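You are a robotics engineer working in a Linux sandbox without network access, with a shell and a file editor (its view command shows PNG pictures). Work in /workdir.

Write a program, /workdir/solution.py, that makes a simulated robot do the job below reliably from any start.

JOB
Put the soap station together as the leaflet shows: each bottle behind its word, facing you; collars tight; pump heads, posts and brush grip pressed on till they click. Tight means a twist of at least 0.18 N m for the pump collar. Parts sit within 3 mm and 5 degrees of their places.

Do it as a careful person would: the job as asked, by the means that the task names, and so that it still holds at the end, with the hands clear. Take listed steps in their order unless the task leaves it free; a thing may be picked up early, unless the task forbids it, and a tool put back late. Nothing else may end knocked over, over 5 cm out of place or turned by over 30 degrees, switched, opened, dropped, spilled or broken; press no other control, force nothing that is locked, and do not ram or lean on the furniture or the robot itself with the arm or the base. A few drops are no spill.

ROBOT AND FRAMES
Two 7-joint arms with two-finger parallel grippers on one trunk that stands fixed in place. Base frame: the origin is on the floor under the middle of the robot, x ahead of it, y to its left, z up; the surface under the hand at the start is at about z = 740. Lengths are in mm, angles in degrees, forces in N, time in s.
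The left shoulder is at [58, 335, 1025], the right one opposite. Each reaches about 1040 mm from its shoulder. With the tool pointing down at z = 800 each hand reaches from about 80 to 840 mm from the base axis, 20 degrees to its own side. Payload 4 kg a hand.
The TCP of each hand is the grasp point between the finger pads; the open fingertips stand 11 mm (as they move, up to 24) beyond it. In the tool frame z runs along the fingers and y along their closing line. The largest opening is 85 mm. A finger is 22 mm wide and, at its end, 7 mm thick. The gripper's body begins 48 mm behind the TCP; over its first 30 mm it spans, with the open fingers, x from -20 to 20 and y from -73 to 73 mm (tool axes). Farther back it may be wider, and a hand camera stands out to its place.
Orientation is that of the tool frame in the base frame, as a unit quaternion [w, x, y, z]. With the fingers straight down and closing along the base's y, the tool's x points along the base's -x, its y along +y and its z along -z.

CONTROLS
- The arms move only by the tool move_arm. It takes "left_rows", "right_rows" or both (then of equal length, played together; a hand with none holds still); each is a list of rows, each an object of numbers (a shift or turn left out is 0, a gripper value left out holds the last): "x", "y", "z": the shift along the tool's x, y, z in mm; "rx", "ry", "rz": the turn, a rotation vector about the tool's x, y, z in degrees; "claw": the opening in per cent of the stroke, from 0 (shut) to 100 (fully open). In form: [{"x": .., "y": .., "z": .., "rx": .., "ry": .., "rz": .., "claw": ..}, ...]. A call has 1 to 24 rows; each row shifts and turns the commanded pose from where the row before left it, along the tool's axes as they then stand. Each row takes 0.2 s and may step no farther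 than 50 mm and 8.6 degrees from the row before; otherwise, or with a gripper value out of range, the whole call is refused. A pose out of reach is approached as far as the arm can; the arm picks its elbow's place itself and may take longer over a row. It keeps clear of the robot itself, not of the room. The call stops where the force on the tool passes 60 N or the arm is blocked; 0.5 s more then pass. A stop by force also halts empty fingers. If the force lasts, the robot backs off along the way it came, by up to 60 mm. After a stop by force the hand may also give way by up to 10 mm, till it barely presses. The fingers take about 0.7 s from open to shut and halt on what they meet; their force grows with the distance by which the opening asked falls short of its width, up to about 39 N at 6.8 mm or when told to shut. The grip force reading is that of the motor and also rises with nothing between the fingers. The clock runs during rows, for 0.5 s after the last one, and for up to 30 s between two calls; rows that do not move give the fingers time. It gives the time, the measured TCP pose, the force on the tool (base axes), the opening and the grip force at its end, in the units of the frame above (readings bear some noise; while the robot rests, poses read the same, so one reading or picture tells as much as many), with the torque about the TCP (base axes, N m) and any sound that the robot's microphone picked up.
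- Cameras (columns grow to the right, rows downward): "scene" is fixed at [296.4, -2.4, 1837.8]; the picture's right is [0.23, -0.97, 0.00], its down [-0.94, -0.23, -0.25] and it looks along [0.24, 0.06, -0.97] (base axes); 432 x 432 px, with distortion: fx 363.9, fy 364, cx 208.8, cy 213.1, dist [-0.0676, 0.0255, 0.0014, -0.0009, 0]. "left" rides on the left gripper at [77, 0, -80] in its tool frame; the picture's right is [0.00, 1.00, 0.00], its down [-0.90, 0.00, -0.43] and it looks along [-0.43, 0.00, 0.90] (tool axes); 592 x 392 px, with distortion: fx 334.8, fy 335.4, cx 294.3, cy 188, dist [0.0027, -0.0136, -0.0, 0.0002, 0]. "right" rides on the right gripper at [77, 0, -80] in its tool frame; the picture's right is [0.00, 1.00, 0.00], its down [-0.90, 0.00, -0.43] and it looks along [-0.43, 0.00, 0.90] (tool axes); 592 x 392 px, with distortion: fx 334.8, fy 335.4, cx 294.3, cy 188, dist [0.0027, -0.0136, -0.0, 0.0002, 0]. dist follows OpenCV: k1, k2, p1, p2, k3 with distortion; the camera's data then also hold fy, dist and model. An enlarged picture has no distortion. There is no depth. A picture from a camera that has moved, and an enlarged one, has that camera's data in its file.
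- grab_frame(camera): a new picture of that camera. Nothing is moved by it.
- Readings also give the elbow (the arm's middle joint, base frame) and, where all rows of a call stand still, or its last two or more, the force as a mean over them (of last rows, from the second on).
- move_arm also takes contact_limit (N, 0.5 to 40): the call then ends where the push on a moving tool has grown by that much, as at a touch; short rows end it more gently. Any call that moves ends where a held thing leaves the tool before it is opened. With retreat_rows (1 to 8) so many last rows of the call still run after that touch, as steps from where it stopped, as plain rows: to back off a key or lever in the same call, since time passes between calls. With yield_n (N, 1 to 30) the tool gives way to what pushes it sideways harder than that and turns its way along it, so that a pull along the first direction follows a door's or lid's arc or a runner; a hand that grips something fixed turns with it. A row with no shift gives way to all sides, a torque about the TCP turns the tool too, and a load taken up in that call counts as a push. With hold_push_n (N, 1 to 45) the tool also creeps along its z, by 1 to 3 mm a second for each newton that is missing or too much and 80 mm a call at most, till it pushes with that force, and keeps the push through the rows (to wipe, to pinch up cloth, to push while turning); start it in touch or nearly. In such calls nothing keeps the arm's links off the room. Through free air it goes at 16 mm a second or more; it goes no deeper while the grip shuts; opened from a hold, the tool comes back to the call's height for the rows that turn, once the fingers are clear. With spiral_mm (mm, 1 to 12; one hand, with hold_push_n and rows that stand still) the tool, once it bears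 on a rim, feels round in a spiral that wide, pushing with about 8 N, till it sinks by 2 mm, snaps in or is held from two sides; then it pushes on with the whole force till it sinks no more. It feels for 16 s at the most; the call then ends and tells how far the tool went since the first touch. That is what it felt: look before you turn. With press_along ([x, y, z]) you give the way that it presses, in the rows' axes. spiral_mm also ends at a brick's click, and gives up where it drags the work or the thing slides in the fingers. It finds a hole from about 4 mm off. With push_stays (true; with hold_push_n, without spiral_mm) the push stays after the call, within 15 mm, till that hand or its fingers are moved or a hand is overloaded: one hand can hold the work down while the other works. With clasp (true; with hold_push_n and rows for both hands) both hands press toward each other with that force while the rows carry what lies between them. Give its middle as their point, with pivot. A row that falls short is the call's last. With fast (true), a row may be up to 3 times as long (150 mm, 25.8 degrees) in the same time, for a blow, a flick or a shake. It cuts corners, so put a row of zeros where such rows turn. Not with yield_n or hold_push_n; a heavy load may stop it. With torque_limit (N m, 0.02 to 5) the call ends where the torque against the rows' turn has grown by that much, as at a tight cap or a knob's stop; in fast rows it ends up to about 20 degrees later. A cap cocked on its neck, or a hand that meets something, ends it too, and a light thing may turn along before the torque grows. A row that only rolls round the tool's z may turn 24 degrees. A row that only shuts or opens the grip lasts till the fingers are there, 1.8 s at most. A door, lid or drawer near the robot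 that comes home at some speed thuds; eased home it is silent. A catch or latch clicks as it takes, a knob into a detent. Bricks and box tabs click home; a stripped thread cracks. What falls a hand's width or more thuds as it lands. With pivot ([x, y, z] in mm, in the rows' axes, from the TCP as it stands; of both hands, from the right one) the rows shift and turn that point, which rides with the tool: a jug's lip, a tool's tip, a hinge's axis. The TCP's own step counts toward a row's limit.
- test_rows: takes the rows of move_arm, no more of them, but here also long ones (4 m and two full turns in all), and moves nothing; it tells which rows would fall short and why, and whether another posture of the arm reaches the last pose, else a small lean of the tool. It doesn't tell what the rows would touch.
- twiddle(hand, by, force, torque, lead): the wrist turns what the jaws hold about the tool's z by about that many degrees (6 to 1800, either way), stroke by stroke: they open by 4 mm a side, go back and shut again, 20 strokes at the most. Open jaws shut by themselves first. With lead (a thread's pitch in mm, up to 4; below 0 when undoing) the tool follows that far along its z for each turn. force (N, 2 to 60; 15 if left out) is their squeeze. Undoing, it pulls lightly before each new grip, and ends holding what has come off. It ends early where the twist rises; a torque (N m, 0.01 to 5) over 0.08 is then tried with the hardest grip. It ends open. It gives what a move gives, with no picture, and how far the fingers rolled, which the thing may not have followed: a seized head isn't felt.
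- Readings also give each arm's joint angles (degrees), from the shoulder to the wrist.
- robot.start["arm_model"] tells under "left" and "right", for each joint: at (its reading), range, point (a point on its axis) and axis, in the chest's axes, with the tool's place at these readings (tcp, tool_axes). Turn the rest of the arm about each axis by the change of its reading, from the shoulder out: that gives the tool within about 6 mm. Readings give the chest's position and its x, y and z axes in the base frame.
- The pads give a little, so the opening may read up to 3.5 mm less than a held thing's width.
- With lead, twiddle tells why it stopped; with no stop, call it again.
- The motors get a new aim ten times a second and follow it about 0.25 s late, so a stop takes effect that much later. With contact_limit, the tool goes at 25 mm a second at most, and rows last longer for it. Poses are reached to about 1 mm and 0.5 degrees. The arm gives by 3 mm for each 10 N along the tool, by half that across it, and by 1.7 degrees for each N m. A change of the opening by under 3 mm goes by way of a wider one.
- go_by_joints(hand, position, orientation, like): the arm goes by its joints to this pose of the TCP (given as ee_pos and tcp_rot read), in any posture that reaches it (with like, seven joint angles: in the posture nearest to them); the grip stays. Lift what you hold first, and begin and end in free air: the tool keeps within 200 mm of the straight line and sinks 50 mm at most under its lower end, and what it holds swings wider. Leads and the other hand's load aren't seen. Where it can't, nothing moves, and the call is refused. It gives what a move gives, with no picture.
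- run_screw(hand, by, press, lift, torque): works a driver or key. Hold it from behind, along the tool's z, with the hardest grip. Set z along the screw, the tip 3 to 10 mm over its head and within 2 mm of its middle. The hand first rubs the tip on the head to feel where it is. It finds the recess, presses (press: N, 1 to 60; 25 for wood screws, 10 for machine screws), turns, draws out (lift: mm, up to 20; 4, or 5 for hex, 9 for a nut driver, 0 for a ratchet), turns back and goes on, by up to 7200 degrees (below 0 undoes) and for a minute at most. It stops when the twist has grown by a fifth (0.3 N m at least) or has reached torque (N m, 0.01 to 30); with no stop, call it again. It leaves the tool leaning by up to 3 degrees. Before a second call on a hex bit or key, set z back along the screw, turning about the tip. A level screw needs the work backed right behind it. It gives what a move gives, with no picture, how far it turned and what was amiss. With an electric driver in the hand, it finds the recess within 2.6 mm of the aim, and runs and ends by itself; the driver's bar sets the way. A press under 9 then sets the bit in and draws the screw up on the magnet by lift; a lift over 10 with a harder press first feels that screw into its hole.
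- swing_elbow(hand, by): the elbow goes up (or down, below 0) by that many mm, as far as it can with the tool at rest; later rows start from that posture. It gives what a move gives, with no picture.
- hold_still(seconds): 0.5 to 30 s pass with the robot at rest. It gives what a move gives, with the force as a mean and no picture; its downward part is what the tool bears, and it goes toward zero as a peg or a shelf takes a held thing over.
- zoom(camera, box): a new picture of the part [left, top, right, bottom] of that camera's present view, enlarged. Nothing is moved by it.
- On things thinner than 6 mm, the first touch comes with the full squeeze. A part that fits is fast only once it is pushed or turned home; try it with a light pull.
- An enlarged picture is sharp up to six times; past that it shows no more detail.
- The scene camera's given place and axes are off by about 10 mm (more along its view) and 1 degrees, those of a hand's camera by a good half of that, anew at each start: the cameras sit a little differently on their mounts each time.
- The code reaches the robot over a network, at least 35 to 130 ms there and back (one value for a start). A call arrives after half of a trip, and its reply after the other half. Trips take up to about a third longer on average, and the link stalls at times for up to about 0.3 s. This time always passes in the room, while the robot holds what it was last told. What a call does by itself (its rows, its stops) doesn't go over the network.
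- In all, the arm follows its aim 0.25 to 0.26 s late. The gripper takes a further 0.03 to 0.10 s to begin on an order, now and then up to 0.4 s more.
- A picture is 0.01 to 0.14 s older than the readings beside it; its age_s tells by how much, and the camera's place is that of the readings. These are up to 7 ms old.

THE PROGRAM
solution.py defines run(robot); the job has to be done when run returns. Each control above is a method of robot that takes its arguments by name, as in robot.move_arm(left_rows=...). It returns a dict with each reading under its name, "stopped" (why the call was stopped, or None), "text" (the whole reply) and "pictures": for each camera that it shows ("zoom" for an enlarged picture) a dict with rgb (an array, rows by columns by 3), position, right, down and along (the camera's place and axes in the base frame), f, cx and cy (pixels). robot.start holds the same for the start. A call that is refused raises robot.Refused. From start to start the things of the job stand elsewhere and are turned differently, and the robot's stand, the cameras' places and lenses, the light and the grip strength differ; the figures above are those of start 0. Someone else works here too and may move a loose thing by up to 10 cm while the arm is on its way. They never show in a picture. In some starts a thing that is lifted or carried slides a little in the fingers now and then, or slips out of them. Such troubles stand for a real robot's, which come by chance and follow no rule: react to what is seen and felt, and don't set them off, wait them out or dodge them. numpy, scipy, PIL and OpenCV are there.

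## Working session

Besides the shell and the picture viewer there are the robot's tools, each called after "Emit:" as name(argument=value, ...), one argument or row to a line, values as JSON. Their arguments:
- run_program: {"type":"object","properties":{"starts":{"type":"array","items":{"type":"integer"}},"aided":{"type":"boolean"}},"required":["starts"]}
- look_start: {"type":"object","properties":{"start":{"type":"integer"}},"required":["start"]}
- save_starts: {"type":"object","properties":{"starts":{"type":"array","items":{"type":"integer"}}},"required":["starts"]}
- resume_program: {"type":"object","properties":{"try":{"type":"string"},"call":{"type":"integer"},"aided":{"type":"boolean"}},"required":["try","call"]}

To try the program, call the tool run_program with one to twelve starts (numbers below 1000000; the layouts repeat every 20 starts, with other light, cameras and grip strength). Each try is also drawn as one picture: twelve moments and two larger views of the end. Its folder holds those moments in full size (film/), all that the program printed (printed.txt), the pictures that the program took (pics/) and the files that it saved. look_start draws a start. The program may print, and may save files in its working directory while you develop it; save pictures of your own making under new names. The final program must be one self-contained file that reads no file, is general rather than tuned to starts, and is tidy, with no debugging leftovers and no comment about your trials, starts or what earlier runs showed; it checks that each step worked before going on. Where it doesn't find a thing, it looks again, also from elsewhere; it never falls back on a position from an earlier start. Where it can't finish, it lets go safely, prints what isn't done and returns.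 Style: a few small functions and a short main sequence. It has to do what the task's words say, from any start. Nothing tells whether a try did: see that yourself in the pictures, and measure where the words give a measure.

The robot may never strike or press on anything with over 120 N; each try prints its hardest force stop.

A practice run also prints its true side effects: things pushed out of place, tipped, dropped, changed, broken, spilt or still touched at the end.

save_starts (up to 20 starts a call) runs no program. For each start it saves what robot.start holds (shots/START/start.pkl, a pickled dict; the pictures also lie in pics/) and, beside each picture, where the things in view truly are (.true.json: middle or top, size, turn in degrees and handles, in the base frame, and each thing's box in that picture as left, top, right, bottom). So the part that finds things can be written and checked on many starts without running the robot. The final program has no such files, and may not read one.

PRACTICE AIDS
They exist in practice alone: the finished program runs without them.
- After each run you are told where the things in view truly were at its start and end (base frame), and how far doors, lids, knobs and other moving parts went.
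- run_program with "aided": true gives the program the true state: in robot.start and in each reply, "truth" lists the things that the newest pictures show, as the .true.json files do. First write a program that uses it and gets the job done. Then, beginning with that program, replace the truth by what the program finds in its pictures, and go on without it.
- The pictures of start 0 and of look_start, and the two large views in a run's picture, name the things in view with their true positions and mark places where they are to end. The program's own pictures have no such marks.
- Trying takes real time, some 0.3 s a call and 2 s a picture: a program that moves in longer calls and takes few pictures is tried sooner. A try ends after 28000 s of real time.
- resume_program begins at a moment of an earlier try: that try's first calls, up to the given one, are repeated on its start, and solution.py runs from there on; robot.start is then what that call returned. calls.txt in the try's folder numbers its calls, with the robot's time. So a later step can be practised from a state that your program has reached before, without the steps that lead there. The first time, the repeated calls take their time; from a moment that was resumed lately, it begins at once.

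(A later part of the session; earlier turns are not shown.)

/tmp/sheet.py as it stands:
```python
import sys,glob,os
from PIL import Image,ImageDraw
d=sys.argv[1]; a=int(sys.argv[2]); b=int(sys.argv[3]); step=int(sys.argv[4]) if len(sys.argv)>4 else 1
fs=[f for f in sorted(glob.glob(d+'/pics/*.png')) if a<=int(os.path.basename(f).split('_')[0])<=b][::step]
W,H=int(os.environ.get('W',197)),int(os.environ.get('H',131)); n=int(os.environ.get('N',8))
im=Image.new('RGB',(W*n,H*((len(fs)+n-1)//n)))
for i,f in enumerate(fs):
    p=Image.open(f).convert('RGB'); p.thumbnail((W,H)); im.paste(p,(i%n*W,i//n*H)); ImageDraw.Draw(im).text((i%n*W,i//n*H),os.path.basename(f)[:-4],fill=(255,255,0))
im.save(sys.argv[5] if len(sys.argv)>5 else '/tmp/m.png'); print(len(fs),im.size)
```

Emit:
run_program(
  starts=[541,546,547,548,550,552,555,558,560,563],
)

```text
start 541: the program ran to its end; ended at 818 s after 433 calls; force stops 0; side effects: none; picture: runs/034_start541/film.png
truly, at the start (base frame, mm): soap station base middle [554.0, 12.0, 764.0], turned -93.0 degrees; white soap bottle middle [353.0, 459.0, 795.0], turned -76.0 degrees; pump insert middle [563.0, 367.0, 810.0], turned 90.0 degrees; teal soap bottle middle [452.0, 297.0, 795.0], turned 45.0 degrees; pump insert middle [563.0, 307.0, 810.0], turned 90.0 degrees; sponge divider middle [510.0, -196.0, 783.0], turned -99.0 degrees; sponge grate middle [463.0, -458.0, 754.0], turned -154.0 degrees; brush head middle [322.0, 6.0, 762.0], turned 82.0 degrees; cloth rail middle [384.0, -98.0, 746.0], turned 161.0 degrees; pump collar middle [691.0, 216.0, 749.0], turned 149.0 degrees; pump head middle [439.0, 97.0, 749.0], turned 133.0 degrees; rail post middle [500.0, -255.0, 811.0], turned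 81.0 degrees; pump collar middle [325.0, 322.0, 749.0], turned -130.0 degrees; pump head middle [443.0, 177.0, 749.0], turned 10.0 degrees; rail post middle [491.0, -308.0, 811.0], turned 81.0 degrees; brush grip middle [583.0, -388.0, 756.0], turned 50.0 degrees
truly, at the end (base frame, mm): soap station base middle [554.0, 12.0, 764.0], turned -93.0 degrees; white soap bottle middle [538.0, -39.0, 807.0], turned -93.0 degrees; teal soap bottle middle [536.0, -106.0, 807.0], turned -92.0 degrees; sponge divider middle [543.0, 72.0, 783.0], turned -93.0 degrees; sponge grate middle [542.0, 28.0, 766.0], turned -92.0 degrees; brush head middle [546.0, 118.0, 774.0], turned 115.0 degrees; cloth rail middle [609.0, 78.0, 885.0], turned 87.0 degrees; pump collar middle [536.0, -106.0, 858.0], turned 101.0 degrees; pump head middle [524.0, -39.0, 894.0], turned -92.0 degrees; rail post middle [606.0, 8.0, 833.0], turned 108.0 degrees; pump collar middle [538.0, -39.0, 858.0], turned -177.0 degrees; pump head middle [521.0, -105.0, 894.0], turned -93.0 degrees; rail post middle [612.0, 148.0, 833.0], turned 89.0 degrees; brush grip middle [546.0, 118.0, 802.0], turned 102.0 degrees; pizza box lid flap middle [455.0, -703.0, 741.0], turned to 0.0 degrees (shut 90.0, open 0.0); pizza box left lid wing middle [349.0, -811.0, 741.0], turned to 0.0 degrees (shut 90.0, open 0.0)
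truly, parts that move: pizza box lid flap turns from 90 (shut) to 0 (open) degrees: 0 at the start, 0 to 0 on the way, 0 at the end; pizza box left lid wing turns from 90 (shut) to 0 (open) degrees: 0 at the start, 0 to 0 on the way, 0 at the end

start 546: the program ran to its end; ended at 784 s after 405 calls; force stops 0; side effects: none; picture: runs/034_start546/film.png
truly, at the start (base frame, mm): soap station base middle [618.0, 54.0, 764.0], turned -88.0 degrees; white soap bottle middle [443.0, 435.0, 795.0], turned -173.0 degrees; pump insert middle [664.0, 332.0, 810.0], turned 105.0 degrees; teal soap bottle middle [550.0, 279.0, 795.0], turned -48.0 degrees; pump insert middle [680.0, 274.0, 810.0], turned 105.0 degrees; sponge divider middle [679.0, -209.0, 783.0], turned -78.0 degrees; sponge grate middle [485.0, -381.0, 754.0], turned 135.0 degrees; brush head middle [509.0, -217.0, 762.0], turned -124.0 degrees; cloth rail middle [446.0, 14.0, 746.0], turned 46.0 degrees; pump collar middle [466.0, 172.0, 749.0], turned -99.0 degrees; pump head middle [487.0, 351.0, 749.0], turned -97.0 degrees; rail post middle [691.0, -267.0, 811.0], turned 102.0 degrees; pump collar middle [408.0, 148.0, 749.0], turned 131.0 degrees; pump head middle [737.0, -25.0, 749.0], turned -178.0 degrees; rail post middle [702.0, -319.0, 811.0], turned 102.0 degrees; brush grip middle [740.0, 99.0, 756.0], turned -80.0 degrees
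truly, at the end (base frame, mm): soap station base middle [618.0, 54.0, 764.0], turned -88.0 degrees; white soap bottle middle [607.0, 1.0, 807.0], turned -87.0 degrees; teal soap bottle middle [610.0, -64.0, 807.0], turned -89.0 degrees; sponge divider middle [603.0, 113.0, 783.0], turned -88.0 degrees; sponge grate middle [607.0, 69.0, 766.0], turned 92.0 degrees; brush head middle [603.0, 158.0, 774.0], turned -116.0 degrees; cloth rail middle [669.0, 123.0, 885.0], turned 92.0 degrees; pump collar middle [607.0, 1.0, 858.0], turned -125.0 degrees; pump head middle [596.0, -65.0, 894.0], turned -88.0 degrees; rail post middle [666.0, 194.0, 833.0], turned 161.0 degrees; pump collar middle [610.0, -64.0, 858.0], turned 89.0 degrees; pump head middle [592.0, 2.0, 894.0], turned -89.0 degrees; rail post middle [670.0, 54.0, 833.0], turned 136.0 degrees; brush grip middle [603.0, 158.0, 802.0], turned -104.0 degrees; pizza box lid flap middle [555.0, -703.0, 741.0], turned to 0.0 degrees (shut 90.0, open 0.0); pizza box left lid wing middle [449.0, -811.0, 741.0], turned to 0.0 degrees (shut 90.0, open 0.0)
truly, parts that move: pizza box lid flap turns from 90 (shut) to 0 (open) degrees: 0 at the start, 0 to 0 on the way, 0 at the end; pizza box left lid wing turns from 90 (shut) to 0 (open) degrees: 0 at the start, 0 to 0 on the way, 0 at the end

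start 547: the program ran to its end; ended at 830 s after 411 calls; force stops 0; side effects: none; picture: runs/034_start547/film.png
truly, at the start (base frame, mm): soap station base middle [613.0, 0.0, 764.0], turned -92.0 degrees; white soap bottle middle [474.0, 321.0, 795.0], turned 24.0 degrees; pump insert middle [607.0, 276.0, 810.0], turned 85.0 degrees; teal soap bottle middle [459.0, 181.0, 795.0], turned 37.0 degrees; pump insert middle [602.0, 217.0, 810.0], turned 85.0 degrees; sponge divider middle [630.0, -293.0, 783.0], turned -97.0 degrees; sponge grate middle [484.0, -427.0, 754.0], turned 165.0 degrees; brush head middle [418.0, -276.0, 762.0], turned -80.0 degrees; cloth rail middle [394.0, -136.0, 746.0], turned 123.0 degrees; pump collar middle [433.0, 85.0, 749.0], turned -167.0 degrees; pump head middle [394.0, 289.0, 749.0], turned 118.0 degrees; rail post middle [623.0, -352.0, 811.0], turned 83.0 degrees; pump collar middle [491.0, -241.0, 749.0], turned 13.0 degrees; pump head middle [341.0, 123.0, 749.0], turned -12.0 degrees; rail post middle [616.0, -405.0, 811.0], turned 83.0 degrees; brush grip middle [352.0, -400.0, 756.0], turned 67.0 degrees
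truly, at the end (base frame, mm): soap station base middle [613.0, 0.0, 764.0], turned -92.0 degrees; white soap bottle middle [600.0, -51.0, 807.0], turned -92.0 degrees; teal soap bottle middle [596.0, -117.0, 807.0], turned -91.0 degrees; pump insert middle [600.0, -51.0, 836.0], turned 71.0 degrees; sponge divider middle [602.0, 60.0, 783.0], turned -92.0 degrees; sponge grate middle [601.0, 17.0, 766.0], turned 88.0 degrees; brush head middle [605.0, 106.0, 774.0], turned -72.0 degrees; cloth rail middle [667.0, 66.0, 885.0], turned 88.0 degrees; pump collar middle [600.0, -51.0, 858.0], turned 169.0 degrees; pump head middle [585.0, -50.0, 894.0], turned -92.0 degrees; rail post middle [665.0, -3.0, 833.0], turned 110.0 degrees; pump collar middle [596.0, -117.0, 858.0], turned 5.0 degrees; pump head middle [582.0, -117.0, 894.0], turned -91.0 degrees; rail post middle [669.0, 137.0, 833.0], turned 129.0 degrees; brush grip middle [605.0, 106.0, 802.0], turned 34.0 degrees; pizza box lid flap middle [505.0, -753.0, 741.0], turned to 0.0 degrees (shut 90.0, open 0.0)
truly, parts that move: pizza box lid flap turns from 90 (shut) to 0 (open) degrees: 0 at the start, 0 to 0 on the way, 0 at the end; pizza box lid turns from 90 (shut) to 0 (open) degrees: 0 at the start, 0 to 0 on the way, 0 at the end

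start 548: the program ran to its end; ended at 817 s after 410 calls; force stops 0; side effects: none; picture: runs/034_start548/film.png
truly, at the start (base frame, mm): soap station base middle [555.0, 153.0, 764.0], turned -92.0 degrees; white soap bottle middle [405.0, 545.0, 795.0], turned -125.0 degrees; pump insert middle [565.0, 461.0, 810.0], turned 98.0 degrees; teal soap bottle middle [386.0, 393.0, 795.0], turned -96.0 degrees; pump insert middle [573.0, 402.0, 810.0], turned 98.0 degrees; sponge divider middle [580.0, -62.0, 783.0], turned -103.0 degrees; sponge grate middle [339.0, -339.0, 754.0], turned -77.0 degrees; brush head middle [394.0, -69.0, 762.0], turned 179.0 degrees; cloth rail middle [281.0, -175.0, 746.0], turned 85.0 degrees; pump collar middle [332.0, 293.0, 749.0], turned 37.0 degrees; pump head middle [474.0, 350.0, 749.0], turned 133.0 degrees; rail post middle [567.0, -120.0, 811.0], turned 77.0 degrees; pump collar middle [308.0, -35.0, 749.0], turned -177.0 degrees; pump head middle [398.0, 316.0, 749.0], turned 139.0 degrees; rail post middle [555.0, -172.0, 811.0], turned 77.0 degrees; brush grip middle [342.0, -135.0, 756.0], turned -15.0 degrees
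truly, at the end (base frame, mm): soap station base middle [555.0, 153.0, 764.0], turned -92.0 degrees; white soap bottle middle [541.0, 102.0, 807.0], turned -92.0 degrees; teal soap bottle middle [538.0, 36.0, 807.0], turned -92.0 degrees; sponge divider middle [544.0, 214.0, 783.0], turned -92.0 degrees; sponge grate middle [541.0, 170.0, 766.0], turned 88.0 degrees; brush head middle [547.0, 258.0, 774.0], turned -132.0 degrees; cloth rail middle [610.0, 219.0, 885.0], turned 88.0 degrees; pump collar middle [541.0, 102.0, 858.0], turned 7.0 degrees; pump head middle [527.0, 102.0, 894.0], turned -92.0 degrees; rail post middle [612.0, 289.0, 833.0], turned 124.0 degrees; pump collar middle [538.0, 36.0, 858.0], turned -163.0 degrees; pump head middle [524.0, 37.0, 894.0], turned -92.0 degrees; rail post middle [607.0, 149.0, 833.0], turned 126.0 degrees; brush grip middle [547.0, 258.0, 802.0], turned 38.0 degrees; pizza box lid flap middle [455.0, -603.0, 741.0], turned to 0.0 degrees (shut 90.0, open 0.0); pizza box left lid wing middle [349.0, -711.0, 741.0], turned to 0.0 degrees (shut 90.0, open 0.0)
truly, parts that move: pizza box lid flap turns from 90 (shut) to 0 (open) degrees: 0 at the start, 0 to 0 on the way, 0 at the end; pizza box left lid wing turns from 90 (shut) to 0 (open) degrees: 0 at the start, 0 to 0 on the way, 0 at the end

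start 550: the program ran to its end; ended at 764 s after 393 calls; force stops 0; side effects: none; picture: runs/034_start550/film.png
truly, at the start (base frame, mm): soap station base middle [531.0, 13.0, 764.0], turned -87.0 degrees; white soap bottle middle [440.0, 348.0, 795.0], turned 41.0 degrees; pump insert middle [555.0, 330.0, 810.0], turned 90.0 degrees; teal soap bottle middle [377.0, 223.0, 795.0], turned -138.0 degrees; pump insert middle [555.0, 270.0, 810.0], turned 90.0 degrees; sponge divider middle [554.0, -199.0, 783.0], turned -95.0 degrees; sponge grate middle [381.0, -445.0, 754.0], turned 71.0 degrees; brush head middle [644.0, -418.0, 762.0], turned 89.0 degrees; cloth rail middle [392.0, -281.0, 746.0], turned 39.0 degrees; pump collar middle [740.0, 323.0, 749.0], turned 133.0 degrees; pump head middle [399.0, 71.0, 749.0], turned 112.0 degrees; rail post middle [549.0, -258.0, 811.0], turned 85.0 degrees; pump collar middle [413.0, -61.0, 749.0], turned 145.0 degrees; pump head middle [289.0, 84.0, 749.0], turned -58.0 degrees; rail post middle [544.0, -311.0, 811.0], turned 85.0 degrees; brush grip middle [378.0, -151.0, 756.0], turned -3.0 degrees
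truly, at the end (base frame, mm): soap station base middle [531.0, 13.0, 764.0], turned -86.0 degrees; white soap bottle middle [522.0, -40.0, 807.0], turned -86.0 degrees; pump insert middle [526.0, -105.0, 836.0], turned 64.0 degrees; teal soap bottle middle [526.0, -105.0, 807.0], turned -85.0 degrees; pump insert middle [523.0, -40.0, 836.0], turned 68.0 degrees; sponge divider middle [515.0, 73.0, 783.0], turned -86.0 degrees; sponge grate middle [518.0, 28.0, 766.0], turned 94.0 degrees; brush head middle [511.0, 117.0, 774.0], turned 145.0 degrees; cloth rail middle [579.0, 85.0, 885.0], turned 93.0 degrees; pump collar middle [522.0, -40.0, 858.0], turned 77.0 degrees; pump head middle [508.0, -40.0, 894.0], turned -87.0 degrees; rail post middle [583.0, 15.0, 833.0], turned 118.0 degrees; pump collar middle [526.0, -105.0, 858.0], turned 130.0 degrees; pump head middle [512.0, -106.0, 894.0], turned -87.0 degrees; rail post middle [575.0, 154.0, 833.0], turned 97.0 degrees; brush grip middle [511.0, 117.0, 802.0], turned 32.0 degrees

start 552: the program ran to its end; ended at 796 s after 403 calls; force stops 0; side effects: none; picture: runs/034_start552/film.png
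truly, at the start (base frame, mm): soap station base middle [548.0, -39.0, 764.0], turned -94.0 degrees; white soap bottle middle [363.0, 202.0, 795.0], turned -74.0 degrees; pump insert middle [587.0, 258.0, 810.0], turned 74.0 degrees; teal soap bottle middle [467.0, 221.0, 795.0], turned 74.0 degrees; pump insert middle [571.0, 201.0, 810.0], turned 74.0 degrees; sponge divider middle [507.0, -299.0, 783.0], turned -86.0 degrees; sponge grate middle [470.0, -582.0, 754.0], turned -49.0 degrees; brush head middle [353.0, -427.0, 762.0], turned 154.0 degrees; cloth rail middle [417.0, -60.0, 746.0], turned -80.0 degrees; pump collar middle [485.0, 296.0, 749.0], turned 105.0 degrees; pump head middle [338.0, -329.0, 749.0], turned -40.0 degrees; rail post middle [511.0, -358.0, 811.0], turned 94.0 degrees; pump collar middle [349.0, -124.0, 749.0], turned -159.0 degrees; pump head middle [285.0, -17.0, 749.0], turned 48.0 degrees; rail post middle [515.0, -411.0, 811.0], turned 94.0 degrees; brush grip middle [702.0, -367.0, 756.0], turned 167.0 degrees
truly, at the end (base frame, mm): soap station base middle [548.0, -39.0, 764.0], turned -94.0 degrees; white soap bottle middle [532.0, -90.0, 807.0], turned -93.0 degrees; pump insert middle [532.0, -90.0, 836.0], turned 44.0 degrees; teal soap bottle middle [526.0, -156.0, 807.0], turned -93.0 degrees; pump insert middle [527.0, -156.0, 836.0], turned 38.0 degrees; sponge divider middle [540.0, 22.0, 783.0], turned -94.0 degrees; sponge grate middle [536.0, -23.0, 766.0], turned -94.0 degrees; brush head middle [544.0, 68.0, 774.0], turned -140.0 degrees; cloth rail middle [417.0, -60.0, 746.0], turned -80.0 degrees; pump collar middle [532.0, -90.0, 858.0], turned 62.0 degrees; pump head middle [517.0, -89.0, 894.0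], turned -94.0 degrees; rail post middle [623.0, -162.0, 748.0], turned 163.0 degrees; pump collar middle [526.0, -156.0, 858.0], turned 174.0 degrees; pump head middle [513.0, -155.0, 894.0], turned -93.0 degrees; rail post middle [609.0, 95.0, 833.0], turned 151.0 degrees; brush grip middle [544.0, 68.0, 802.0], turned -147.0 degrees
truly, parts that move: pizza box lid flap turns from 90 (shut) to 0 (open) degrees: 0 at the start, 0 to 0 on the way, 0 at the end; pizza box left lid wing turns from 90 (shut) to 0 (open) degrees: 0 at the start, 0 to 0 on the way, 0 at the end
Not done: right post, cloth rail (I find no way to take a part and put it down anew).

start 555: the program ran to its end; ended at 1093 s after 552 calls; force stops 0; side effects: none; picture: runs/034_start555/film.png
truly, at the start (base frame, mm): soap station base middle [458.0, -1.0, 764.0], turned -88.0 degrees; white soap bottle middle [562.0, 429.0, 795.0], turned 155.0 degrees; pump insert middle [560.0, 287.0, 810.0], turned 95.0 degrees; teal soap bottle middle [449.0, 249.0, 795.0], turned -170.0 degrees; pump insert middle [565.0, 227.0, 810.0], turned 95.0 degrees; sponge divider middle [606.0, -251.0, 783.0], turned -95.0 degrees; sponge grate middle [385.0, -441.0, 754.0], turned 58.0 degrees; brush head middle [478.0, -327.0, 762.0], turned 158.0 degrees; cloth rail middle [311.0, -197.0, 746.0], turned -103.0 degrees; pump collar middle [338.0, 92.0, 749.0], turned 83.0 degrees; pump head middle [622.0, 20.0, 749.0], turned 39.0 degrees; rail post middle [601.0, -310.0, 811.0], turned 85.0 degrees; pump collar middle [598.0, 96.0, 749.0], turned 71.0 degrees; pump head middle [633.0, -83.0, 749.0], turned -176.0 degrees; rail post middle [596.0, -363.0, 811.0],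 turned 85.0 degrees; brush grip middle [442.0, -258.0, 756.0], turned 89.0 degrees
truly, at the end (base frame, mm): soap station base middle [458.0, -1.0, 764.0], turned -88.0 degrees; white soap bottle middle [446.0, -53.0, 807.0], turned -88.0 degrees; teal soap bottle middle [449.0, -119.0, 807.0], turned -90.0 degrees; sponge divider middle [442.0, 59.0, 783.0], turned -88.0 degrees; sponge grate middle [444.0, 14.0, 766.0], turned 92.0 degrees; brush head middle [440.0, 103.0, 774.0], turned -170.0 degrees; cloth rail middle [508.0, 68.0, 885.0], turned -88.0 degrees; pump collar middle [449.0, -119.0, 858.0], turned 38.0 degrees; pump head middle [435.0, -120.0, 894.0], turned -88.0 degrees; rail post middle [506.0, 138.0, 833.0], turned 137.0 degrees; pump collar middle [446.0, -53.0, 858.0], turned 27.0 degrees; pump head middle [432.0, -54.0, 894.0], turned -89.0 degrees; rail post middle [510.0, -2.0, 833.0], turned 69.0 degrees; brush grip middle [440.0, 103.0, 802.0], turned 127.0 degrees; pump holder middle [562.0, 257.0, 788.0], turned -85.0 degrees

start 558: the program ran to its end; ended at 795 s after 410 calls; force stops 0; side effects: none; picture: runs/034_start558/film.png
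truly, at the start (base frame, mm): soap station base middle [472.0, 58.0, 764.0], turned -92.0 degrees; white soap bottle middle [316.0, 440.0, 795.0], turned 86.0 degrees; pump insert middle [519.0, 357.0, 810.0], turned 97.0 degrees; teal soap bottle middle [431.0, 261.0, 795.0], turned -90.0 degrees; pump insert middle [526.0, 297.0, 810.0], turned 97.0 degrees; sponge divider middle [612.0, -191.0, 783.0], turned -125.0 degrees; sponge grate middle [390.0, -402.0, 754.0], turned 36.0 degrees; brush head middle [421.0, -197.0, 762.0], turned -168.0 degrees; cloth rail middle [312.0, -200.0, 746.0], turned 123.0 degrees; pump collar middle [339.0, -82.0, 749.0], turned 52.0 degrees; pump head middle [334.0, 218.0, 749.0], turned 14.0 degrees; rail post middle [578.0, -240.0, 811.0], turned 55.0 degrees; pump collar middle [355.0, 79.0, 749.0], turned 109.0 degrees; pump head middle [425.0, -264.0, 749.0], turned 104.0 degrees; rail post middle [548.0, -283.0, 811.0], turned 55.0 degrees; brush grip middle [495.0, -375.0, 756.0], turned -170.0 degrees
truly, at the end (base frame, mm): soap station base middle [472.0, 58.0, 764.0], turned -91.0 degrees; white soap bottle middle [458.0, 7.0, 807.0], turned -91.0 degrees; teal soap bottle middle [457.0, -58.0, 807.0], turned -91.0 degrees; sponge divider middle [460.0, 118.0, 783.0], turned -91.0 degrees; sponge grate middle [461.0, 76.0, 766.0], turned 88.0 degrees; brush head middle [462.0, 163.0, 774.0], turned -143.0 degrees; cloth rail middle [526.0, 125.0, 885.0], turned 88.0 degrees; pump collar middle [457.0, -58.0, 858.0], turned 48.0 degrees; pump head middle [443.0, -58.0, 894.0], turned -91.0 degrees; rail post middle [524.0, 55.0, 833.0], turned 85.0 degrees; pump collar middle [458.0, 7.0, 858.0], turned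 72.0 degrees; pump head middle [443.0, 7.0, 894.0], turned -91.0 degrees; rail post middle [528.0, 195.0, 833.0], turned 82.0 degrees; brush grip middle [462.0, 163.0, 802.0], turned -119.0 degrees; pizza box lid flap middle [455.0, -653.0, 741.0], turned to 0.0 degrees (shut 90.0, open 0.0); pizza box left lid wing middle [349.0, -761.0, 741.0], turned to 0.0 degrees (shut 90.0, open 0.0)
truly, parts that move: pizza box lid flap turns from 90 (shut) to 0 (open) degrees: 0 at the start, 0 to 0 on the way, 0 at the end; pizza box left lid wing turns from 90 (shut) to 0 (open) degrees: 0 at the start, 0 to 0 on the way, 0 at the end

start 560: the program ran to its end; ended at 878 s after 439 calls; force stops 0; side effects: none; picture: runs/034_start560/film.png
truly, at the start (base frame, mm): soap station base middle [623.0, 30.0, 764.0], turned -90.0 degrees; white soap bottle middle [574.0, 335.0, 795.0], turned 15.0 degrees; pump insert middle [680.0, 325.0, 810.0], turned 97.0 degrees; teal soap bottle middle [463.0, 220.0, 795.0], turned -170.0 degrees; pump insert middle [687.0, 265.0, 810.0], turned 97.0 degrees; sponge divider middle [601.0, -188.0, 783.0], turned -94.0 degrees; sponge grate middle [510.0, -423.0, 754.0], turned -113.0 degrees; brush head middle [408.0, 51.0, 762.0], turned 24.0 degrees; cloth rail middle [413.0, -363.0, 746.0], turned 82.0 degrees; pump collar middle [639.0, 431.0, 749.0], turned -13.0 degrees; pump head middle [429.0, -166.0, 749.0], turned 79.0 degrees; rail post middle [597.0, -248.0, 811.0], turned 86.0 degrees; pump collar middle [573.0, 223.0, 749.0], turned 167.0 degrees; pump head middle [426.0, 346.0, 749.0], turned -5.0 degrees; rail post middle [593.0, -301.0, 811.0], turned 86.0 degrees; brush grip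 middle [736.0, 63.0, 756.0], turned 121.0 degrees
truly, at the end (base frame, mm): soap station base middle [623.0, 30.0, 764.0], turned -90.0 degrees; white soap bottle middle [611.0, -23.0, 807.0], turned -89.0 degrees; pump insert middle [610.0, -22.0, 836.0], turned 71.0 degrees; teal soap bottle middle [611.0, -88.0, 807.0], turned -91.0 degrees; sponge divider middle [611.0, 90.0, 783.0], turned -90.0 degrees; sponge grate middle [611.0, 46.0, 766.0], turned -90.0 degrees; brush head middle [611.0, 135.0, 774.0], turned 50.0 degrees; cloth rail middle [675.0, 98.0, 885.0], turned 90.0 degrees; pump collar middle [611.0, -88.0, 858.0], turned -60.0 degrees; pump head middle [597.0, -88.0, 894.0], turned -90.0 degrees; rail post middle [675.0, 168.0, 833.0], turned 116.0 degrees; pump collar middle [611.0, -23.0, 858.0], turned 147.0 degrees; pump head middle [596.0, -22.0, 894.0], turned -91.0 degrees; rail post middle [675.0, 28.0, 833.0], turned 54.0 degrees; brush grip middle [611.0, 135.0, 802.0], turned 73.0 degrees; pizza box lid flap middle [555.0, -703.0, 741.0], turned to 0.0 degrees (shut 90.0, open 0.0)
truly, parts that move: pizza box lid flap turns from 90 (shut) to 0 (open) degrees: 0 at the start, 0 to 0 on the way, 0 at the end

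start 563: the program ran to its end; ended at 958 s after 493 calls; force stops 0; side effects: none; picture: runs/034_start563/film.png
truly, at the start (base frame, mm): soap station base middle [549.0, 114.0, 764.0], turned 79.0 degrees; white soap bottle middle [441.0, 507.0, 795.0], turned -60.0 degrees; pump insert middle [646.0, 444.0, 810.0], turned 88.0 degrees; teal soap bottle middle [523.0, 335.0, 795.0], turned -93.0 degrees; pump insert middle [644.0, 384.0, 810.0], turned 88.0 degrees; sponge divider middle [519.0, -108.0, 783.0], turned -92.0 degrees; sponge grate middle [391.0, -362.0, 754.0], turned 156.0 degrees; brush head middle [404.0, 57.0, 762.0], turned -113.0 degrees; cloth rail middle [355.0, -183.0, 746.0], turned -107.0 degrees; pump collar middle [551.0, 414.0, 749.0], turned 73.0 degrees; pump head middle [376.0, 465.0, 749.0], turned -2.0 degrees; rail post middle [517.0, -168.0, 811.0], turned 88.0 degrees; pump collar middle [381.0, -17.0, 749.0], turned 129.0 degrees; pump head middle [339.0, 366.0, 749.0], turned 160.0 degrees; rail post middle [515.0, -221.0, 811.0], turned 88.0 degrees; brush grip middle [388.0, 177.0, 756.0], turned -166.0 degrees
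truly, at the end (base frame, mm): soap station base middle [549.0, 114.0, 764.0], turned -90.0 degrees; white soap bottle middle [537.0, 62.0, 807.0], turned -89.0 degrees; pump insert middle [537.0, 61.0, 836.0], turned 53.0 degrees; teal soap bottle middle [537.0, -5.0, 807.0], turned -91.0 degrees; pump insert middle [537.0, -5.0, 836.0], turned 42.0 degrees; sponge divider middle [536.0, 174.0, 783.0], turned -90.0 degrees; sponge grate middle [535.0, 130.0, 766.0], turned 90.0 degrees; brush head middle [536.0, 217.0, 774.0], turned -86.0 degrees; cloth rail middle [601.0, 181.0, 885.0], turned -90.0 degrees; pump collar middle [537.0, 62.0, 858.0], turned 26.0 degrees; pump head middle [523.0, -5.0, 894.0], turned -90.0 degrees; rail post middle [601.0, 252.0, 833.0], turned 106.0 degrees; pump collar middle [537.0, -5.0, 858.0], turned 128.0 degrees; pump head middle [522.0, 61.0, 894.0], turned -90.0 degrees; rail post middle [601.0, 112.0, 833.0], turned -64.0 degrees; brush grip middle [536.0, 217.0, 802.0], turned 170.0 degrees
truly, parts that move: pizza box lid flap turns from 90 (shut) to 0 (open) degrees: 0 at the start, 0 to 0 on the way, 0 at the end
```

```bash
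cd /workdir; ls runs/034_start552/pics/*.png | tail -14; tail -25 runs/034_start552/calls.txt; W=444 H=294 N=4 python /tmp/sheet.py runs/034_start552 405 800 1 /tmp/m1.png
```

```text
runs/034_start552/pics/390_right.png
runs/034_start552/pics/393_right.png
runs/034_start552/pics/397_right.png
runs/034_start552/pics/402_right.png
runs/034_start552/pics/408_right.png
runs/034_start552/pics/409_right.png
runs/034_start552/pics/414_right.png
runs/034_start552/pics/418_right.png
runs/034_start552/pics/424_right.png
runs/034_start552/pics/426_right.png
runs/034_start552/pics/428_right.png
runs/034_start552/pics/432_right.png
runs/034_start552/pics/438_right.png
runs/034_start552/pics/441_right.png
379 747.5 s move_arm
380 747.6 s grab_frame
381 751.8 s move_arm
382 751.9 s grab_frame
383 756.3 s move_arm
384 756.4 s grab_frame
385 761.6 s test_rows
386 764.8 s move_arm
387 765.9 s move_arm
388 766.0 s grab_frame
389 767.0 s move_arm
390 768.1 s move_arm
391 769.1 s move_arm
392 771.6 s move_arm
393 772.7 s move_arm
394 772.8 s grab_frame
395 774.3 s move_arm
396 779.8 s move_arm
397 779.9 s grab_frame
398 781.0 s move_arm
399 784.0 s move_arm
400 785.5 s move_arm
401 786.5 s move_arm
402 787.9 s move_arm
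403 795.7 s move_arm
10 (1776, 882)
```

View /tmp/m1.png

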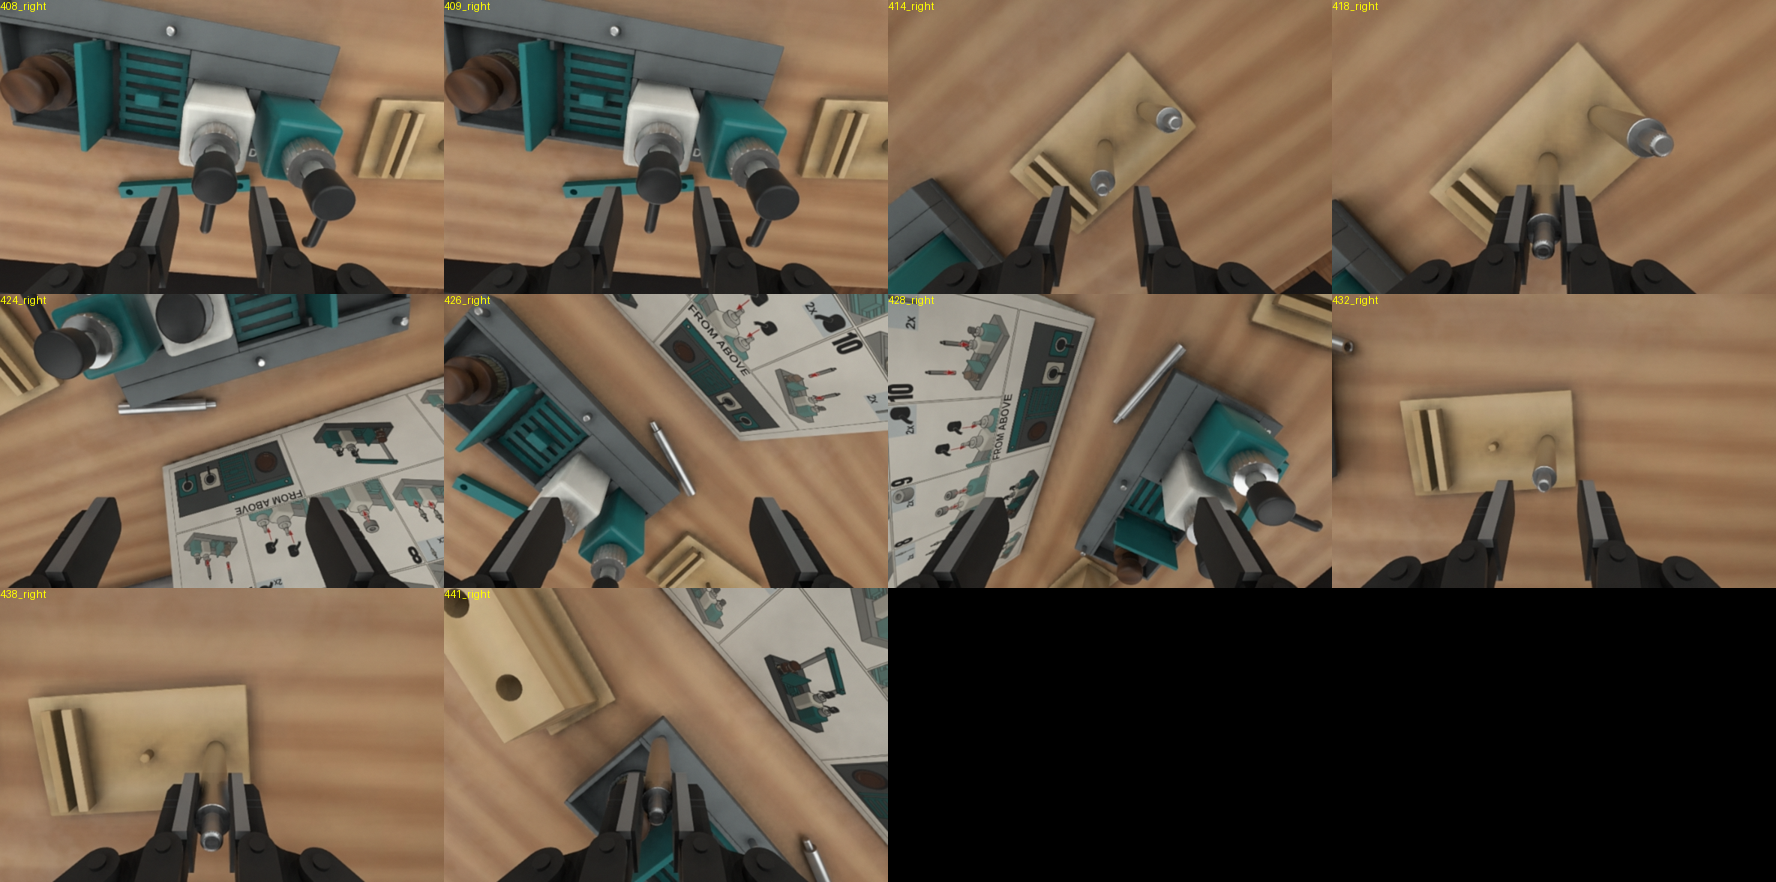

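```bash
cd /workdir; cat src/g_plan.py
```

```text
# ---------------------------------------------------------------- choosing grasps

SPARE_TAKING, SPARE_LEAVING = 16, 10


class Carry:
    """A way to move a thing to a goal: the arm, the tool's pose in the thing's frame, and the width there."""

    def __init__(self, arm, thing, hold, width, goal):
        self.arm, self.thing, self.hold, self.width, self.goal = arm, thing, hold, width, goal


def fingertips_above(T, height, opening=40):
    """The tool's pose, raised if need be till its fingertips are at that height."""
    corners = [(side, 0, fingertip(opening)) for side in (-11, 11)]
    return raised(T, max(0, height - apply(T, corners)[:, 2].min()))


def hover(T, thing):
    return fingertips_above(T, thing.skin[:, 2].max() + 12)


def slant(T):
    """How far the tool leans from straight down; endless if the fingers close far off a level."""
    return round(180 - lean_of(T)) if abs(T[2, 1]) < 0.35 else np.inf


def pinches(T, width, thing):
    """Tell if both pads, and nothing else of the hand, meet the thing as the fingers shut to that width."""
    pad = np.array(list(itertools.product(range(-7, 8, 2), [width / 2], fingertip(width) - np.arange(1, 24, 2))))
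    return (all(thing.distance(apply(T, pad * (1, side, 1))).min() < 1 for side in (1, -1))
            and all(Thing(hand(width + spare), T).gap([thing]) > 0.5 for spare in (SPARE_TAKING, 4)))


@functools.lru_cache(None)
def holds(kind, up, steepest):
    """The tool's poses in a thing's frame, each with the width, that grip it while that direction of it is up."""
    thing = Thing(kind, nudge(np.r_[0, 0, 0, Rotation.align_vectors([(0, 0, 1)], [up])[0].as_rotvec(degrees=True)]))
    grips, foot, found = kind.grips if thing.upright else [*kind.grips, *kind.spare_grips], thing.skin[:, 2].min(), []
    for (width, place), tilt in itertools.product(grips, range(-180, 180, 15)):
        along, across = np.cos(np.radians(tilt)), np.sin(np.radians(tilt))
        rise = max(6 * along, -20 * along) + 11 * abs(across) + 2 * across ** 2
        T = thing.T @ place @ pose((0, 0, rise), pitch=180 + tilt) @ pose((0, 0, 6 - fingertip(width)))
        T = fingertips_above(T, foot + 2, width)
        if slant(T) <= steepest and pinches(T, width, thing):
            found.append((inv(thing.T) @ T, width))
    return found


def alike(kind, goal):
    """All the poses in which the thing is as good as at the goal."""
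    goals = [goal @ pose(yaw=yaw) for yaw in range(0, 360, 360 if kind.worded else kind.period or 20)]
    return goals + [T @ pose((0, 0, kind.height), pitch=180) for T in goals if kind is DIVIDER]


def ways_to_carry(bench, thing, goals, steepest=62, lifted=True):
    """The ways to take the thing to one of the goals, each with its cost and the tool's poses above both ends."""
    top, known = bench.top(thing), {}

    def cramp(T, opening):
        key = opening, *T.round(2).flat
        if key not in known:
            open_hand = Thing(hand(opening), T)
            gap = open_hand.gap(bench.things(thing)) if open_hand.skin[:, 2].min() > TABLE + 1 else 0
            known[key] = (4 / gap) ** 2 if gap > 1.5 else np.inf
        return known[key]

    up = tuple(thing.T[2, :3].round(3))
    for (hold, width), arm in itertools.product(holds(thing.kind, up, steepest), bench.arms):
        start = thing.T @ hold
        if arm.strain(start) == np.inf or cramp(start, width + SPARE_TAKING) == np.inf:
            continue
        for goal in goals:
            end = goal @ hold
            high = [raised(T, top + (max(hold[2, 3], 24) if lifted else 24) - T[2, 3]) for T in (start, end)]
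            cost = sum(arm.strain(T) for T in (start, end, *high)) / 2 if slant(end) <= steepest else np.inf
            if cost < np.inf and cramp(end, width + SPARE_LEAVING) < np.inf:
                cost += cramp(start, width + SPARE_TAKING) + cramp(end, width + SPARE_LEAVING)
                cost += (slant(start) ** 2 + slant(end) ** 2) / 1800 + abs(arm.wind(start) - arm.wind(end)) / 600
                yield cost + 0.1 * (arm is not bench.active), Carry(arm, thing, hold, width, goal), high


def plan(bench, things, goals, steepest=62, lifted=True):
    """The best way to carry one of the things that an arm can really follow, or None if there is none."""
    ways = [way for thing in things for way in ways_to_carry(bench, thing, goals, steepest, lifted)]
    ways.sort(key=lambda way: way[0])
    for arm in dict.fromkeys(carry.arm for _, carry, _ in ways):
        bench.use(arm)
        for _, carry, high in [way for way in ways if way[1].arm is arm][:8]:
            start, end = carry.thing.T @ carry.hold, carry.goal @ carry.hold
            route = bench.route(arm, start)
            if arm.can_follow([route[0], route[-1], start, *([*high, end] if lifted else [end, high[1]])]):
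                log("PLAN", kind_name(carry.thing.kind), arm.side, _, "tilts", slant(start), slant(end), "winds", arm.wind(start), arm.wind(end), "to", end[:3, 3], lean_of(carry.goal))
                return carry
    return None


def much_the_same(T, other):
    return norm(step_of(inv(other) @ T) / np.repeat((50, 20), 3)) < 1


def free_places(bench, thing, rest, near, keep_off):
    """For a few free spots of the table, the nearest first: the poses in which the thing may rest there."""
    points = np.c_[bench.spots.real, bench.spots.imag, np.full(len(bench.spots), TABLE + 4)]
    room = clearance(points, [*bench.things(thing), *keep_off], 200)
    spots = bench.spots[room > norm(apply(rest, thing.kind.skin)[:, :2], axis=1).max() + 25]
    for _ in range(6):
        if len(spots):
            spot = spots[abs(spots - near[:2, 3] @ (1, 1j)).argmin()]
            poses = [pose((spot.real, spot.imag, 0), yaw_of(near) + turn) @ rest for turn in range(0, 360, 30)]
            yield [T for T in poses if not any(much_the_same(T, end) for end in bench.dead_ends)]
            spots = spots[abs(spots - spot) > 60]


def let_go(kind, T):
    """A thing as it ends up on the table when let go in this pose: from a slight lean it rights itself."""
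    return Thing(kind, pose((*T[:2, 3], TABLE), yaw_of(T)) if lean_of(T) < 30 else T)


def plan_aside(bench, thing, near, keep_off=(), onward=()):
    """A way to put the thing on a free spot from which it can be carried to one of the onward poses, or None.

    It gets its best rest if that can be done; else the next one, at a spot from which a better one can be reached.
    """
    bench.dead_ends.append(thing.T)
    useful = []
    for rest in thing.kind.rests:
        onward = list(useful) or onward
        for goals in free_places(bench, thing, thing.kind.resting(*rest), near, keep_off):
            goals = [T for T in goals if not onward or any(ways_to_carry(bench, let_go(thing.kind, T), onward))]
            useful += goals
            carry = plan(bench, [thing], goals)
            if carry:
                return carry
    return None


def plan_turn(bench):
    """Where the base is to be turned round, where it is to stand then, and the ground that it covers on the way."""
    start, yaw = bench.base.T[:3, 3], yaw_of(bench.base.T)
    skins = [(thing.skin, 100 if thing in bench.fixed or thing.kind.holder else 1)
             for thing in bench.things(bench.base)]
    ways = []
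    for shift in itertools.product(range(-200, 1, 20), range(-80, 81, 20), [0]):
        pivot, home = start + shift, start + np.multiply(shift, min(1, 40 / max(1, norm(shift))))
        ground = [Thing(TURNING_CIRCLE, pose(pivot))]
        ground += [Thing(FOOTPRINT, T) for T in (pose((pivot + start) / 2, yaw), pose(home, -90))]
        cost = sum(weight for skin, weight in skins if clearance(skin, ground).min() < 8)
        ways.append((cost + norm(shift) / 100 + 100 * (home[0] > 690), pivot, home, ground))
    cost, pivot, home, ground = min(ways, key=lambda way: way[0])
    log("turn", cost, pivot - start)
    if cost >= 100:
        raise Unfinished("there is no room to turn the base")
    return pivot, home, ground
```

```bash
cd /workdir; cat src/h_job.py
```

```text
# ---------------------------------------------------------------- handling

def refit(bench, thing, view):
    """Correct a resting thing's place from a close view."""
    seen, turns = Thing(thing.kind, thing.T), bool(thing.kind.period) or not thing.upright
    share = fit(seen, [view], bench.things(thing), 10, (4, 4, 0, 0, 0, 3 * turns))
    log_fit("refit", seen, share)
    if share < 0.3:
        raise Lost(thing)
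    if not np.isnan(share):
        bench.shift(thing, seen.T)


def take(bench, carry):
    """Look at the thing from close by, and shut the fingers on it."""
    arm, thing = carry.arm, carry.thing
    bench.use(arm)
    bench.travel(arm, hover(thing.T @ carry.hold, thing), opening=carry.width + SPARE_TAKING)
    refit(bench, thing, arm.look())
    grasp = thing.T @ carry.hold
    if not arm.settle(raised(hover(grasp, thing), -6)) or arm.move(grasp, 8, contact_limit=6)["stopped"]:
        arm.move(hover(grasp, thing), 15)
        raise Lost(thing)
    arm.grip(0)
    if abs(arm.opening - carry.width) > 3.5:
        release(arm, thing)
        raise Lost(thing)
    miss = step_of(inv(arm.T) @ grasp)[:3] * (1, 0, 1)
    arm.load, arm.width, arm.held, arm.origin = thing, carry.width, pose(miss) @ inv(carry.hold), thing.T
    arm.sight = arm.look()


def release(arm, thing):
    arm.load = None
    arm.grip(arm.opening + SPARE_LEAVING + 0.5)
    arm.move(hover(arm.aim, thing), 20)


def seen_in_hand(view, kind, guess, reach=3, freedom=(0.5,) * 6):
    """How well the view shows a thing near a guessed pose in the tool frame, and the pose there that fits."""
    seen = Thing(kind, view.tool @ guess)
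    share = fit(seen, [view], (), reach, freedom, frame=view.tool)
    return np.nan_to_num(share), inv(view.tool) @ seen.T


def allow_for_slide(arm, view):
    """Note the load's new pose in the fingers, if the view clearly shows it elsewhere than the earlier one did."""
    kind, down, freedom = arm.load.kind, -arm.T[2, :3], (2, 0.5, 2, 0.5, 2, 1.5)
    before = seen_in_hand(arm.sight, kind, arm.held, 5, freedom)[1]
    then, now = (seen_in_hand(each, kind, before)[0] for each in (arm.sight, view))
    log_fit("hand", Thing(kind, view.tool @ before), now)
    log("   held", float(then), float(now))
    if now > then - 0.15:
        return
    slides = [pose(depth * down + (side, 0, 0)) for depth in range(0, 28, 4) for side in (-5, 0, 5)]
    slides += [pose(2 * down, pitch=pitch) for pitch in (-10, -5, 5, 10)]
    share, after = max((seen_in_hand(view, kind, slide @ before, 8, freedom) for slide in slides),
                       key=lambda way: way[0] - abs(step_of(way[1] @ inv(before))) @ np.repeat((0.004, 0.01), 3))
    gain, loss = share - now, then - seen_in_hand(arm.sight, kind, after)[0]
    log("   slide", step_of(after @ inv(before)), float(gain), float(loss))
    if gain > 0.15 and loss > 0.1 and norm(after[:3, 3] - before[:3, 3]) > 2.2:
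        log("SLID")
        arm.held, arm.sight = after @ inv(before) @ arm.held, view


def bring(bench, arm, goal):
    """Carry the load to just above the goal, and return the view from there."""
    bench.travel(arm, raised(goal, arm.load.kind.entry + 24) @ inv(arm.held))
    view = arm.look()
    allow_for_slide(arm, view)
    return view


def feel_in(arm, goal, click=False):
    """Let the load down into its place; tell if it went in, or clicked if it has to.

    Where it bears on a rim, it is lifted a little and tried at the likeliest spot not yet ruled out.
    """
    spots = np.add.outer(np.arange(-20, 21), 1j * np.arange(-20, 21)).ravel() / 4
    odds, aim, heights, clicks = np.exp(-abs(spots) ** 2 / 8), goal, [], arm.clicks
    entry, force, pace = arm.load.kind.entry, 3.5, 2
    if not arm.settle(raised(goal, entry + 22) @ inv(arm.held)):
        return False
    for attempt in range(16):
        arm.move(raised(aim, -3 - force / 2) @ inv(arm.held), pace, contact_limit=force)
        check_hold(arm)
        x, y, high = arm.load.T[:3, 3] - goal[:3, 3]
        log("   touch", attempt, np.array([x, y, high]))
        stuck = high > min(heights, default=np.inf) - 1.5
        heights.append(high)
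        inside = high < max(entry - 1.5, heights[0] - 2)
        if arm.clicks > clicks if click else -4 < high < (5.5 if stuck else 3):
            return True
        if high < -4:
            return False
        if stuck:
            odds *= 1 - 0.9 * np.exp(-abs(spots - complex(x, y)) ** 2 / 1.2)
            aim = pose((spots[odds.argmax()].real, spots[odds.argmax()].imag, 0)) @ goal
            arm.move(raised(aim, high + 2) @ inv(arm.held), 15)
        elif inside:
            odds *= np.exp(-abs(spots - complex(x, y)) ** 2 / 8)
        force, pace = (min(22, 14 + attempt if inside else 5 + 1.5 * attempt), 2) if click else (7 if inside else 4, 1)
    return inside and not click


def set_down(bench, arm, goal):
    thing = arm.load
    bring(bench, arm, goal)
    feel_in(arm, goal)
    thing.T = goal
    release(arm, thing)


def put_aside(bench, carry):
    if not carry:
        raise Unfinished("I find no way to take a part and put it down anew")
    take(bench, carry)
    set_down(bench, carry.arm, carry.goal)
    find_again(bench, carry.thing)


def seat_pose(bench, seat):
    """The pose of a seat, and the thing that bears it: the base, or the part at the foot of the same stack."""
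    goal = bench.base.T @ pose(seat)
    for part in bench.mounted:
        if norm(part.T[:2, 3] - goal[:2, 3]) < 8:
            goal[:2, 3] = part.T[:2, 3]
            return goal, part
    return goal, bench.base


def sits(bench, arm, thing):
    """Tell if the thing shows where it was put, from where the hand is or else from two more sides."""
    views = [arm.look()]
    for winds in ((), (80, 230)):
        views += bench.views_of(arm, thing.T[:3, 3], winds, 280)
        seen = Thing(thing.kind, thing.T)
        share = fit(seen, views, bench.things(thing), 8, (2, 2, 2, 2, 2, 3))
        off = step_of(inv(thing.T) @ seen.T)
        log_fit("seated", seen, share)
        log("   off its seat", off)
        if share > 0.4 and norm(off[:3]) < 4 and norm(off[3:5]) < 5:
            return True
    return False


def put_on(bench, carry, seat):
    """Bring the part to its seat, press it home and see that it stays there."""
    arm, thing = carry.arm, carry.thing
    goal, bearer = seat_pose(bench, seat)
    take(bench, carry)
    view = bring(bench, arm, carry.goal)
    try:
        refit(bench, bearer, view)
    except Lost:
        raise Lost(bench.base) from None
    goal = seat_pose(bench, seat)[0] @ inv(goal) @ carry.goal
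    if not feel_in(arm, goal, thing.kind.click):
        raise Lost(thing)
    release(arm, thing)
    thing.T = goal
    if not (thing.kind.click or sits(bench, arm, thing)):
        raise Lost(thing)
    if thing.kind.worded:
        read_word(bench, thing, [])
        if not much_the_same(thing.T, goal):
            raise Lost(thing)


# ---------------------------------------------------------------- the steps

def persist(bench, step, *details):
    """Repeat a step till it tells that it is done, and look for whatever goes missing meanwhile."""
    for _ in range(12):
        try:
            put_back(bench)
            while bench.missing:
                find_again(bench, bench.missing.pop())
            if step(bench, *details):
                return
        except Lost as lost:
            log("LOST", kind_name(lost.thing.kind))
            bench.missing.add(bench.base if lost.thing in bench.mounted else lost.thing)
    raise Unfinished("it didn't work in several tries")


def put_back(bench):
    """Return whatever a hand holds to where it was taken."""
    for arm in bench.arms:
        if arm.load:
            set_down(bench, arm, arm.origin)


def clear(bench, ground, *but):
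    """Put a part aside that stands on this ground; tell if none is left."""
    for thing in bench.loose:
        if thing not in but and not thing.kind.holder and clearance(thing.skin, ground).min() < 8:
            put_aside(bench, plan_aside(bench, thing, thing.T, keep_off=ground))
            return False
    return True


def shift_to(bench, thing, goal, lift, within):
    """Move and turn a thing where it stands, lifting it barely or not at all; tell if it is at the goal."""
    if abs(step_of(inv(goal) @ thing.T)).max() < within:
        return True
    carry = plan(bench, [thing], [goal], lifted=False)
    if not carry:
        raise Unfinished("I can't reach a part to turn it")
    take(bench, carry)
    arm = carry.arm
    for T in (thing.T, goal):
        stopped = arm.move(raised(T, lift) @ inv(arm.held), 20)["stopped"]
        check_hold(arm)
        if stopped:
            break
    arm.move(raised(arm.aim, -lift), 8)
    release(arm, thing)
    thing.T = pose((*thing.T[:2, 3], goal[2, 3]), yaw_of(thing.T))
    refit(bench, thing, arm.look())
    return False


def turn_base(bench, pivot, home):
    """Make the next move of three: slide the base to the pivot, turn it there, slide it home; tell if it is home."""
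    base, yaw = bench.base, yaw_of(bench.base.T)
    if abs(wrap(yaw + 90)) < 10:
        return shift_to(bench, base, pose(home, -90), 6, 4)
    if shift_to(bench, base, pose(pivot, yaw), 6, 4):
        shift_to(bench, base, pose(pivot, -90), 6, 4)
    return False


def face_base(bench):
    """Have the words on the base face the robot."""
    if abs(wrap(yaw_of(bench.base.T) + 90)) > 12:
        pivot, home, ground = plan_turn(bench)
        persist(bench, clear, ground)
        persist(bench, turn_base, pivot, home)


def mount(bench, kind, seat):
    """Put a part of this kind on its seat. One that no hand can bring in one go is put down anew, or given room."""
    parts = [thing for thing in bench.loose if thing.kind is kind]
    goals = alike(kind, seat_pose(bench, seat)[0])
    carry = plan(bench, [thing for thing in parts if thing.upright or kind.holder], goals)
    if carry:
        put_on(bench, carry, seat)
        bench.loose.remove(carry.thing)
        bench.mounted.append(carry.thing)
        return True
    carry = plan_aside(bench, parts[0], pose((430, goals[0][1, 3] / 2, TABLE)), onward=goals)
    surroundings = Thing(Shape(disc(kind.span + 40, 0, 99)), pose((*parts[0].skin.mean(0)[:2], TABLE)))
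    if not carry and not clear(bench, [surroundings], parts[0]):
        return False
    put_aside(bench, carry)
    return False


def tighten(bench, collar):
    """Screw the collar down with an upright hand; tell if the twist rose to that of a tight collar."""
    carry = plan(bench, [collar], [collar.T], steepest=0, lifted=False)
    if not carry:
        raise Unfinished("I can't reach the collar to turn it")
    take(bench, carry)
    arm = carry.arm
    arm.move(raised(arm.aim, -4), 2, contact_limit=3)
    arm.load = None
    reply = arm.note(arm.robot.twiddle(hand=arm.side, by=1080, lead=3, torque=0.3))
    tight = "torque asked for" in reply["text"]
    collar.T = raised(collar.T, -5 * tight)
    arm.move(hover(arm.T, collar), 20)
    return tight


def point_spout(bench, head):
    """Turn the pump head till its spout points to the front; tell if it does."""
    arm, turns = bench.active, np.arange(-60, 60.1, 0.5)
    front = Thing(HEAD, pose(head.T[:3, 3], yaw_of(bench.base.T)))
    marks = spout_marks(front, arm.look(), turns)
    if marks.max() < 0.25 or abs(turns[marks.argmax()]) > 2:
        marks += sum(spout_marks(front, view, turns) for view in bench.views_of(arm, head.T[:3, 3], (80, 230), 280))
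    log("spout", float(turns[marks.argmax()]), float(marks.max()))
    if marks.max() < 0.25:
        raise Lost(head)
    head.T = front.T @ pose(yaw=turns[marks.argmax()])
    return shift_to(bench, head, front.T, 0, 2.5)


def assemble(bench, todo):
    """Take the leaflet's steps in their order, striking each off the list when it is done."""
    survey(bench)
    face_base(bench)
    while todo:
        _, kind, seat = todo[0]
        log("STEP", _)
        persist(bench, mount, kind, seat)
        if kind is COLLAR:
            persist(bench, tighten, bench.mounted[-1])
        if kind is HEAD:
            persist(bench, point_spout, bench.mounted[-1])
        todo.pop(0)


def withdraw(bench):
    """Put down whatever is held and bring both hands clear."""
    try:
        put_back(bench)
        for arm in bench.arms:
            bench.park(arm)
    except Exception as trouble:
        print(f"Not done: bringing the hands clear ({trouble}).")


def run(robot):
    bench, todo = Bench(robot), list(STEPS)
    try:
        assemble(bench, todo)
    except Exception as trouble:
        log(__import__("traceback").format_exc())
        print(f"Not done: {', '.join(name for name, _, _ in todo)} ({trouble}).")
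    withdraw(bench)
```

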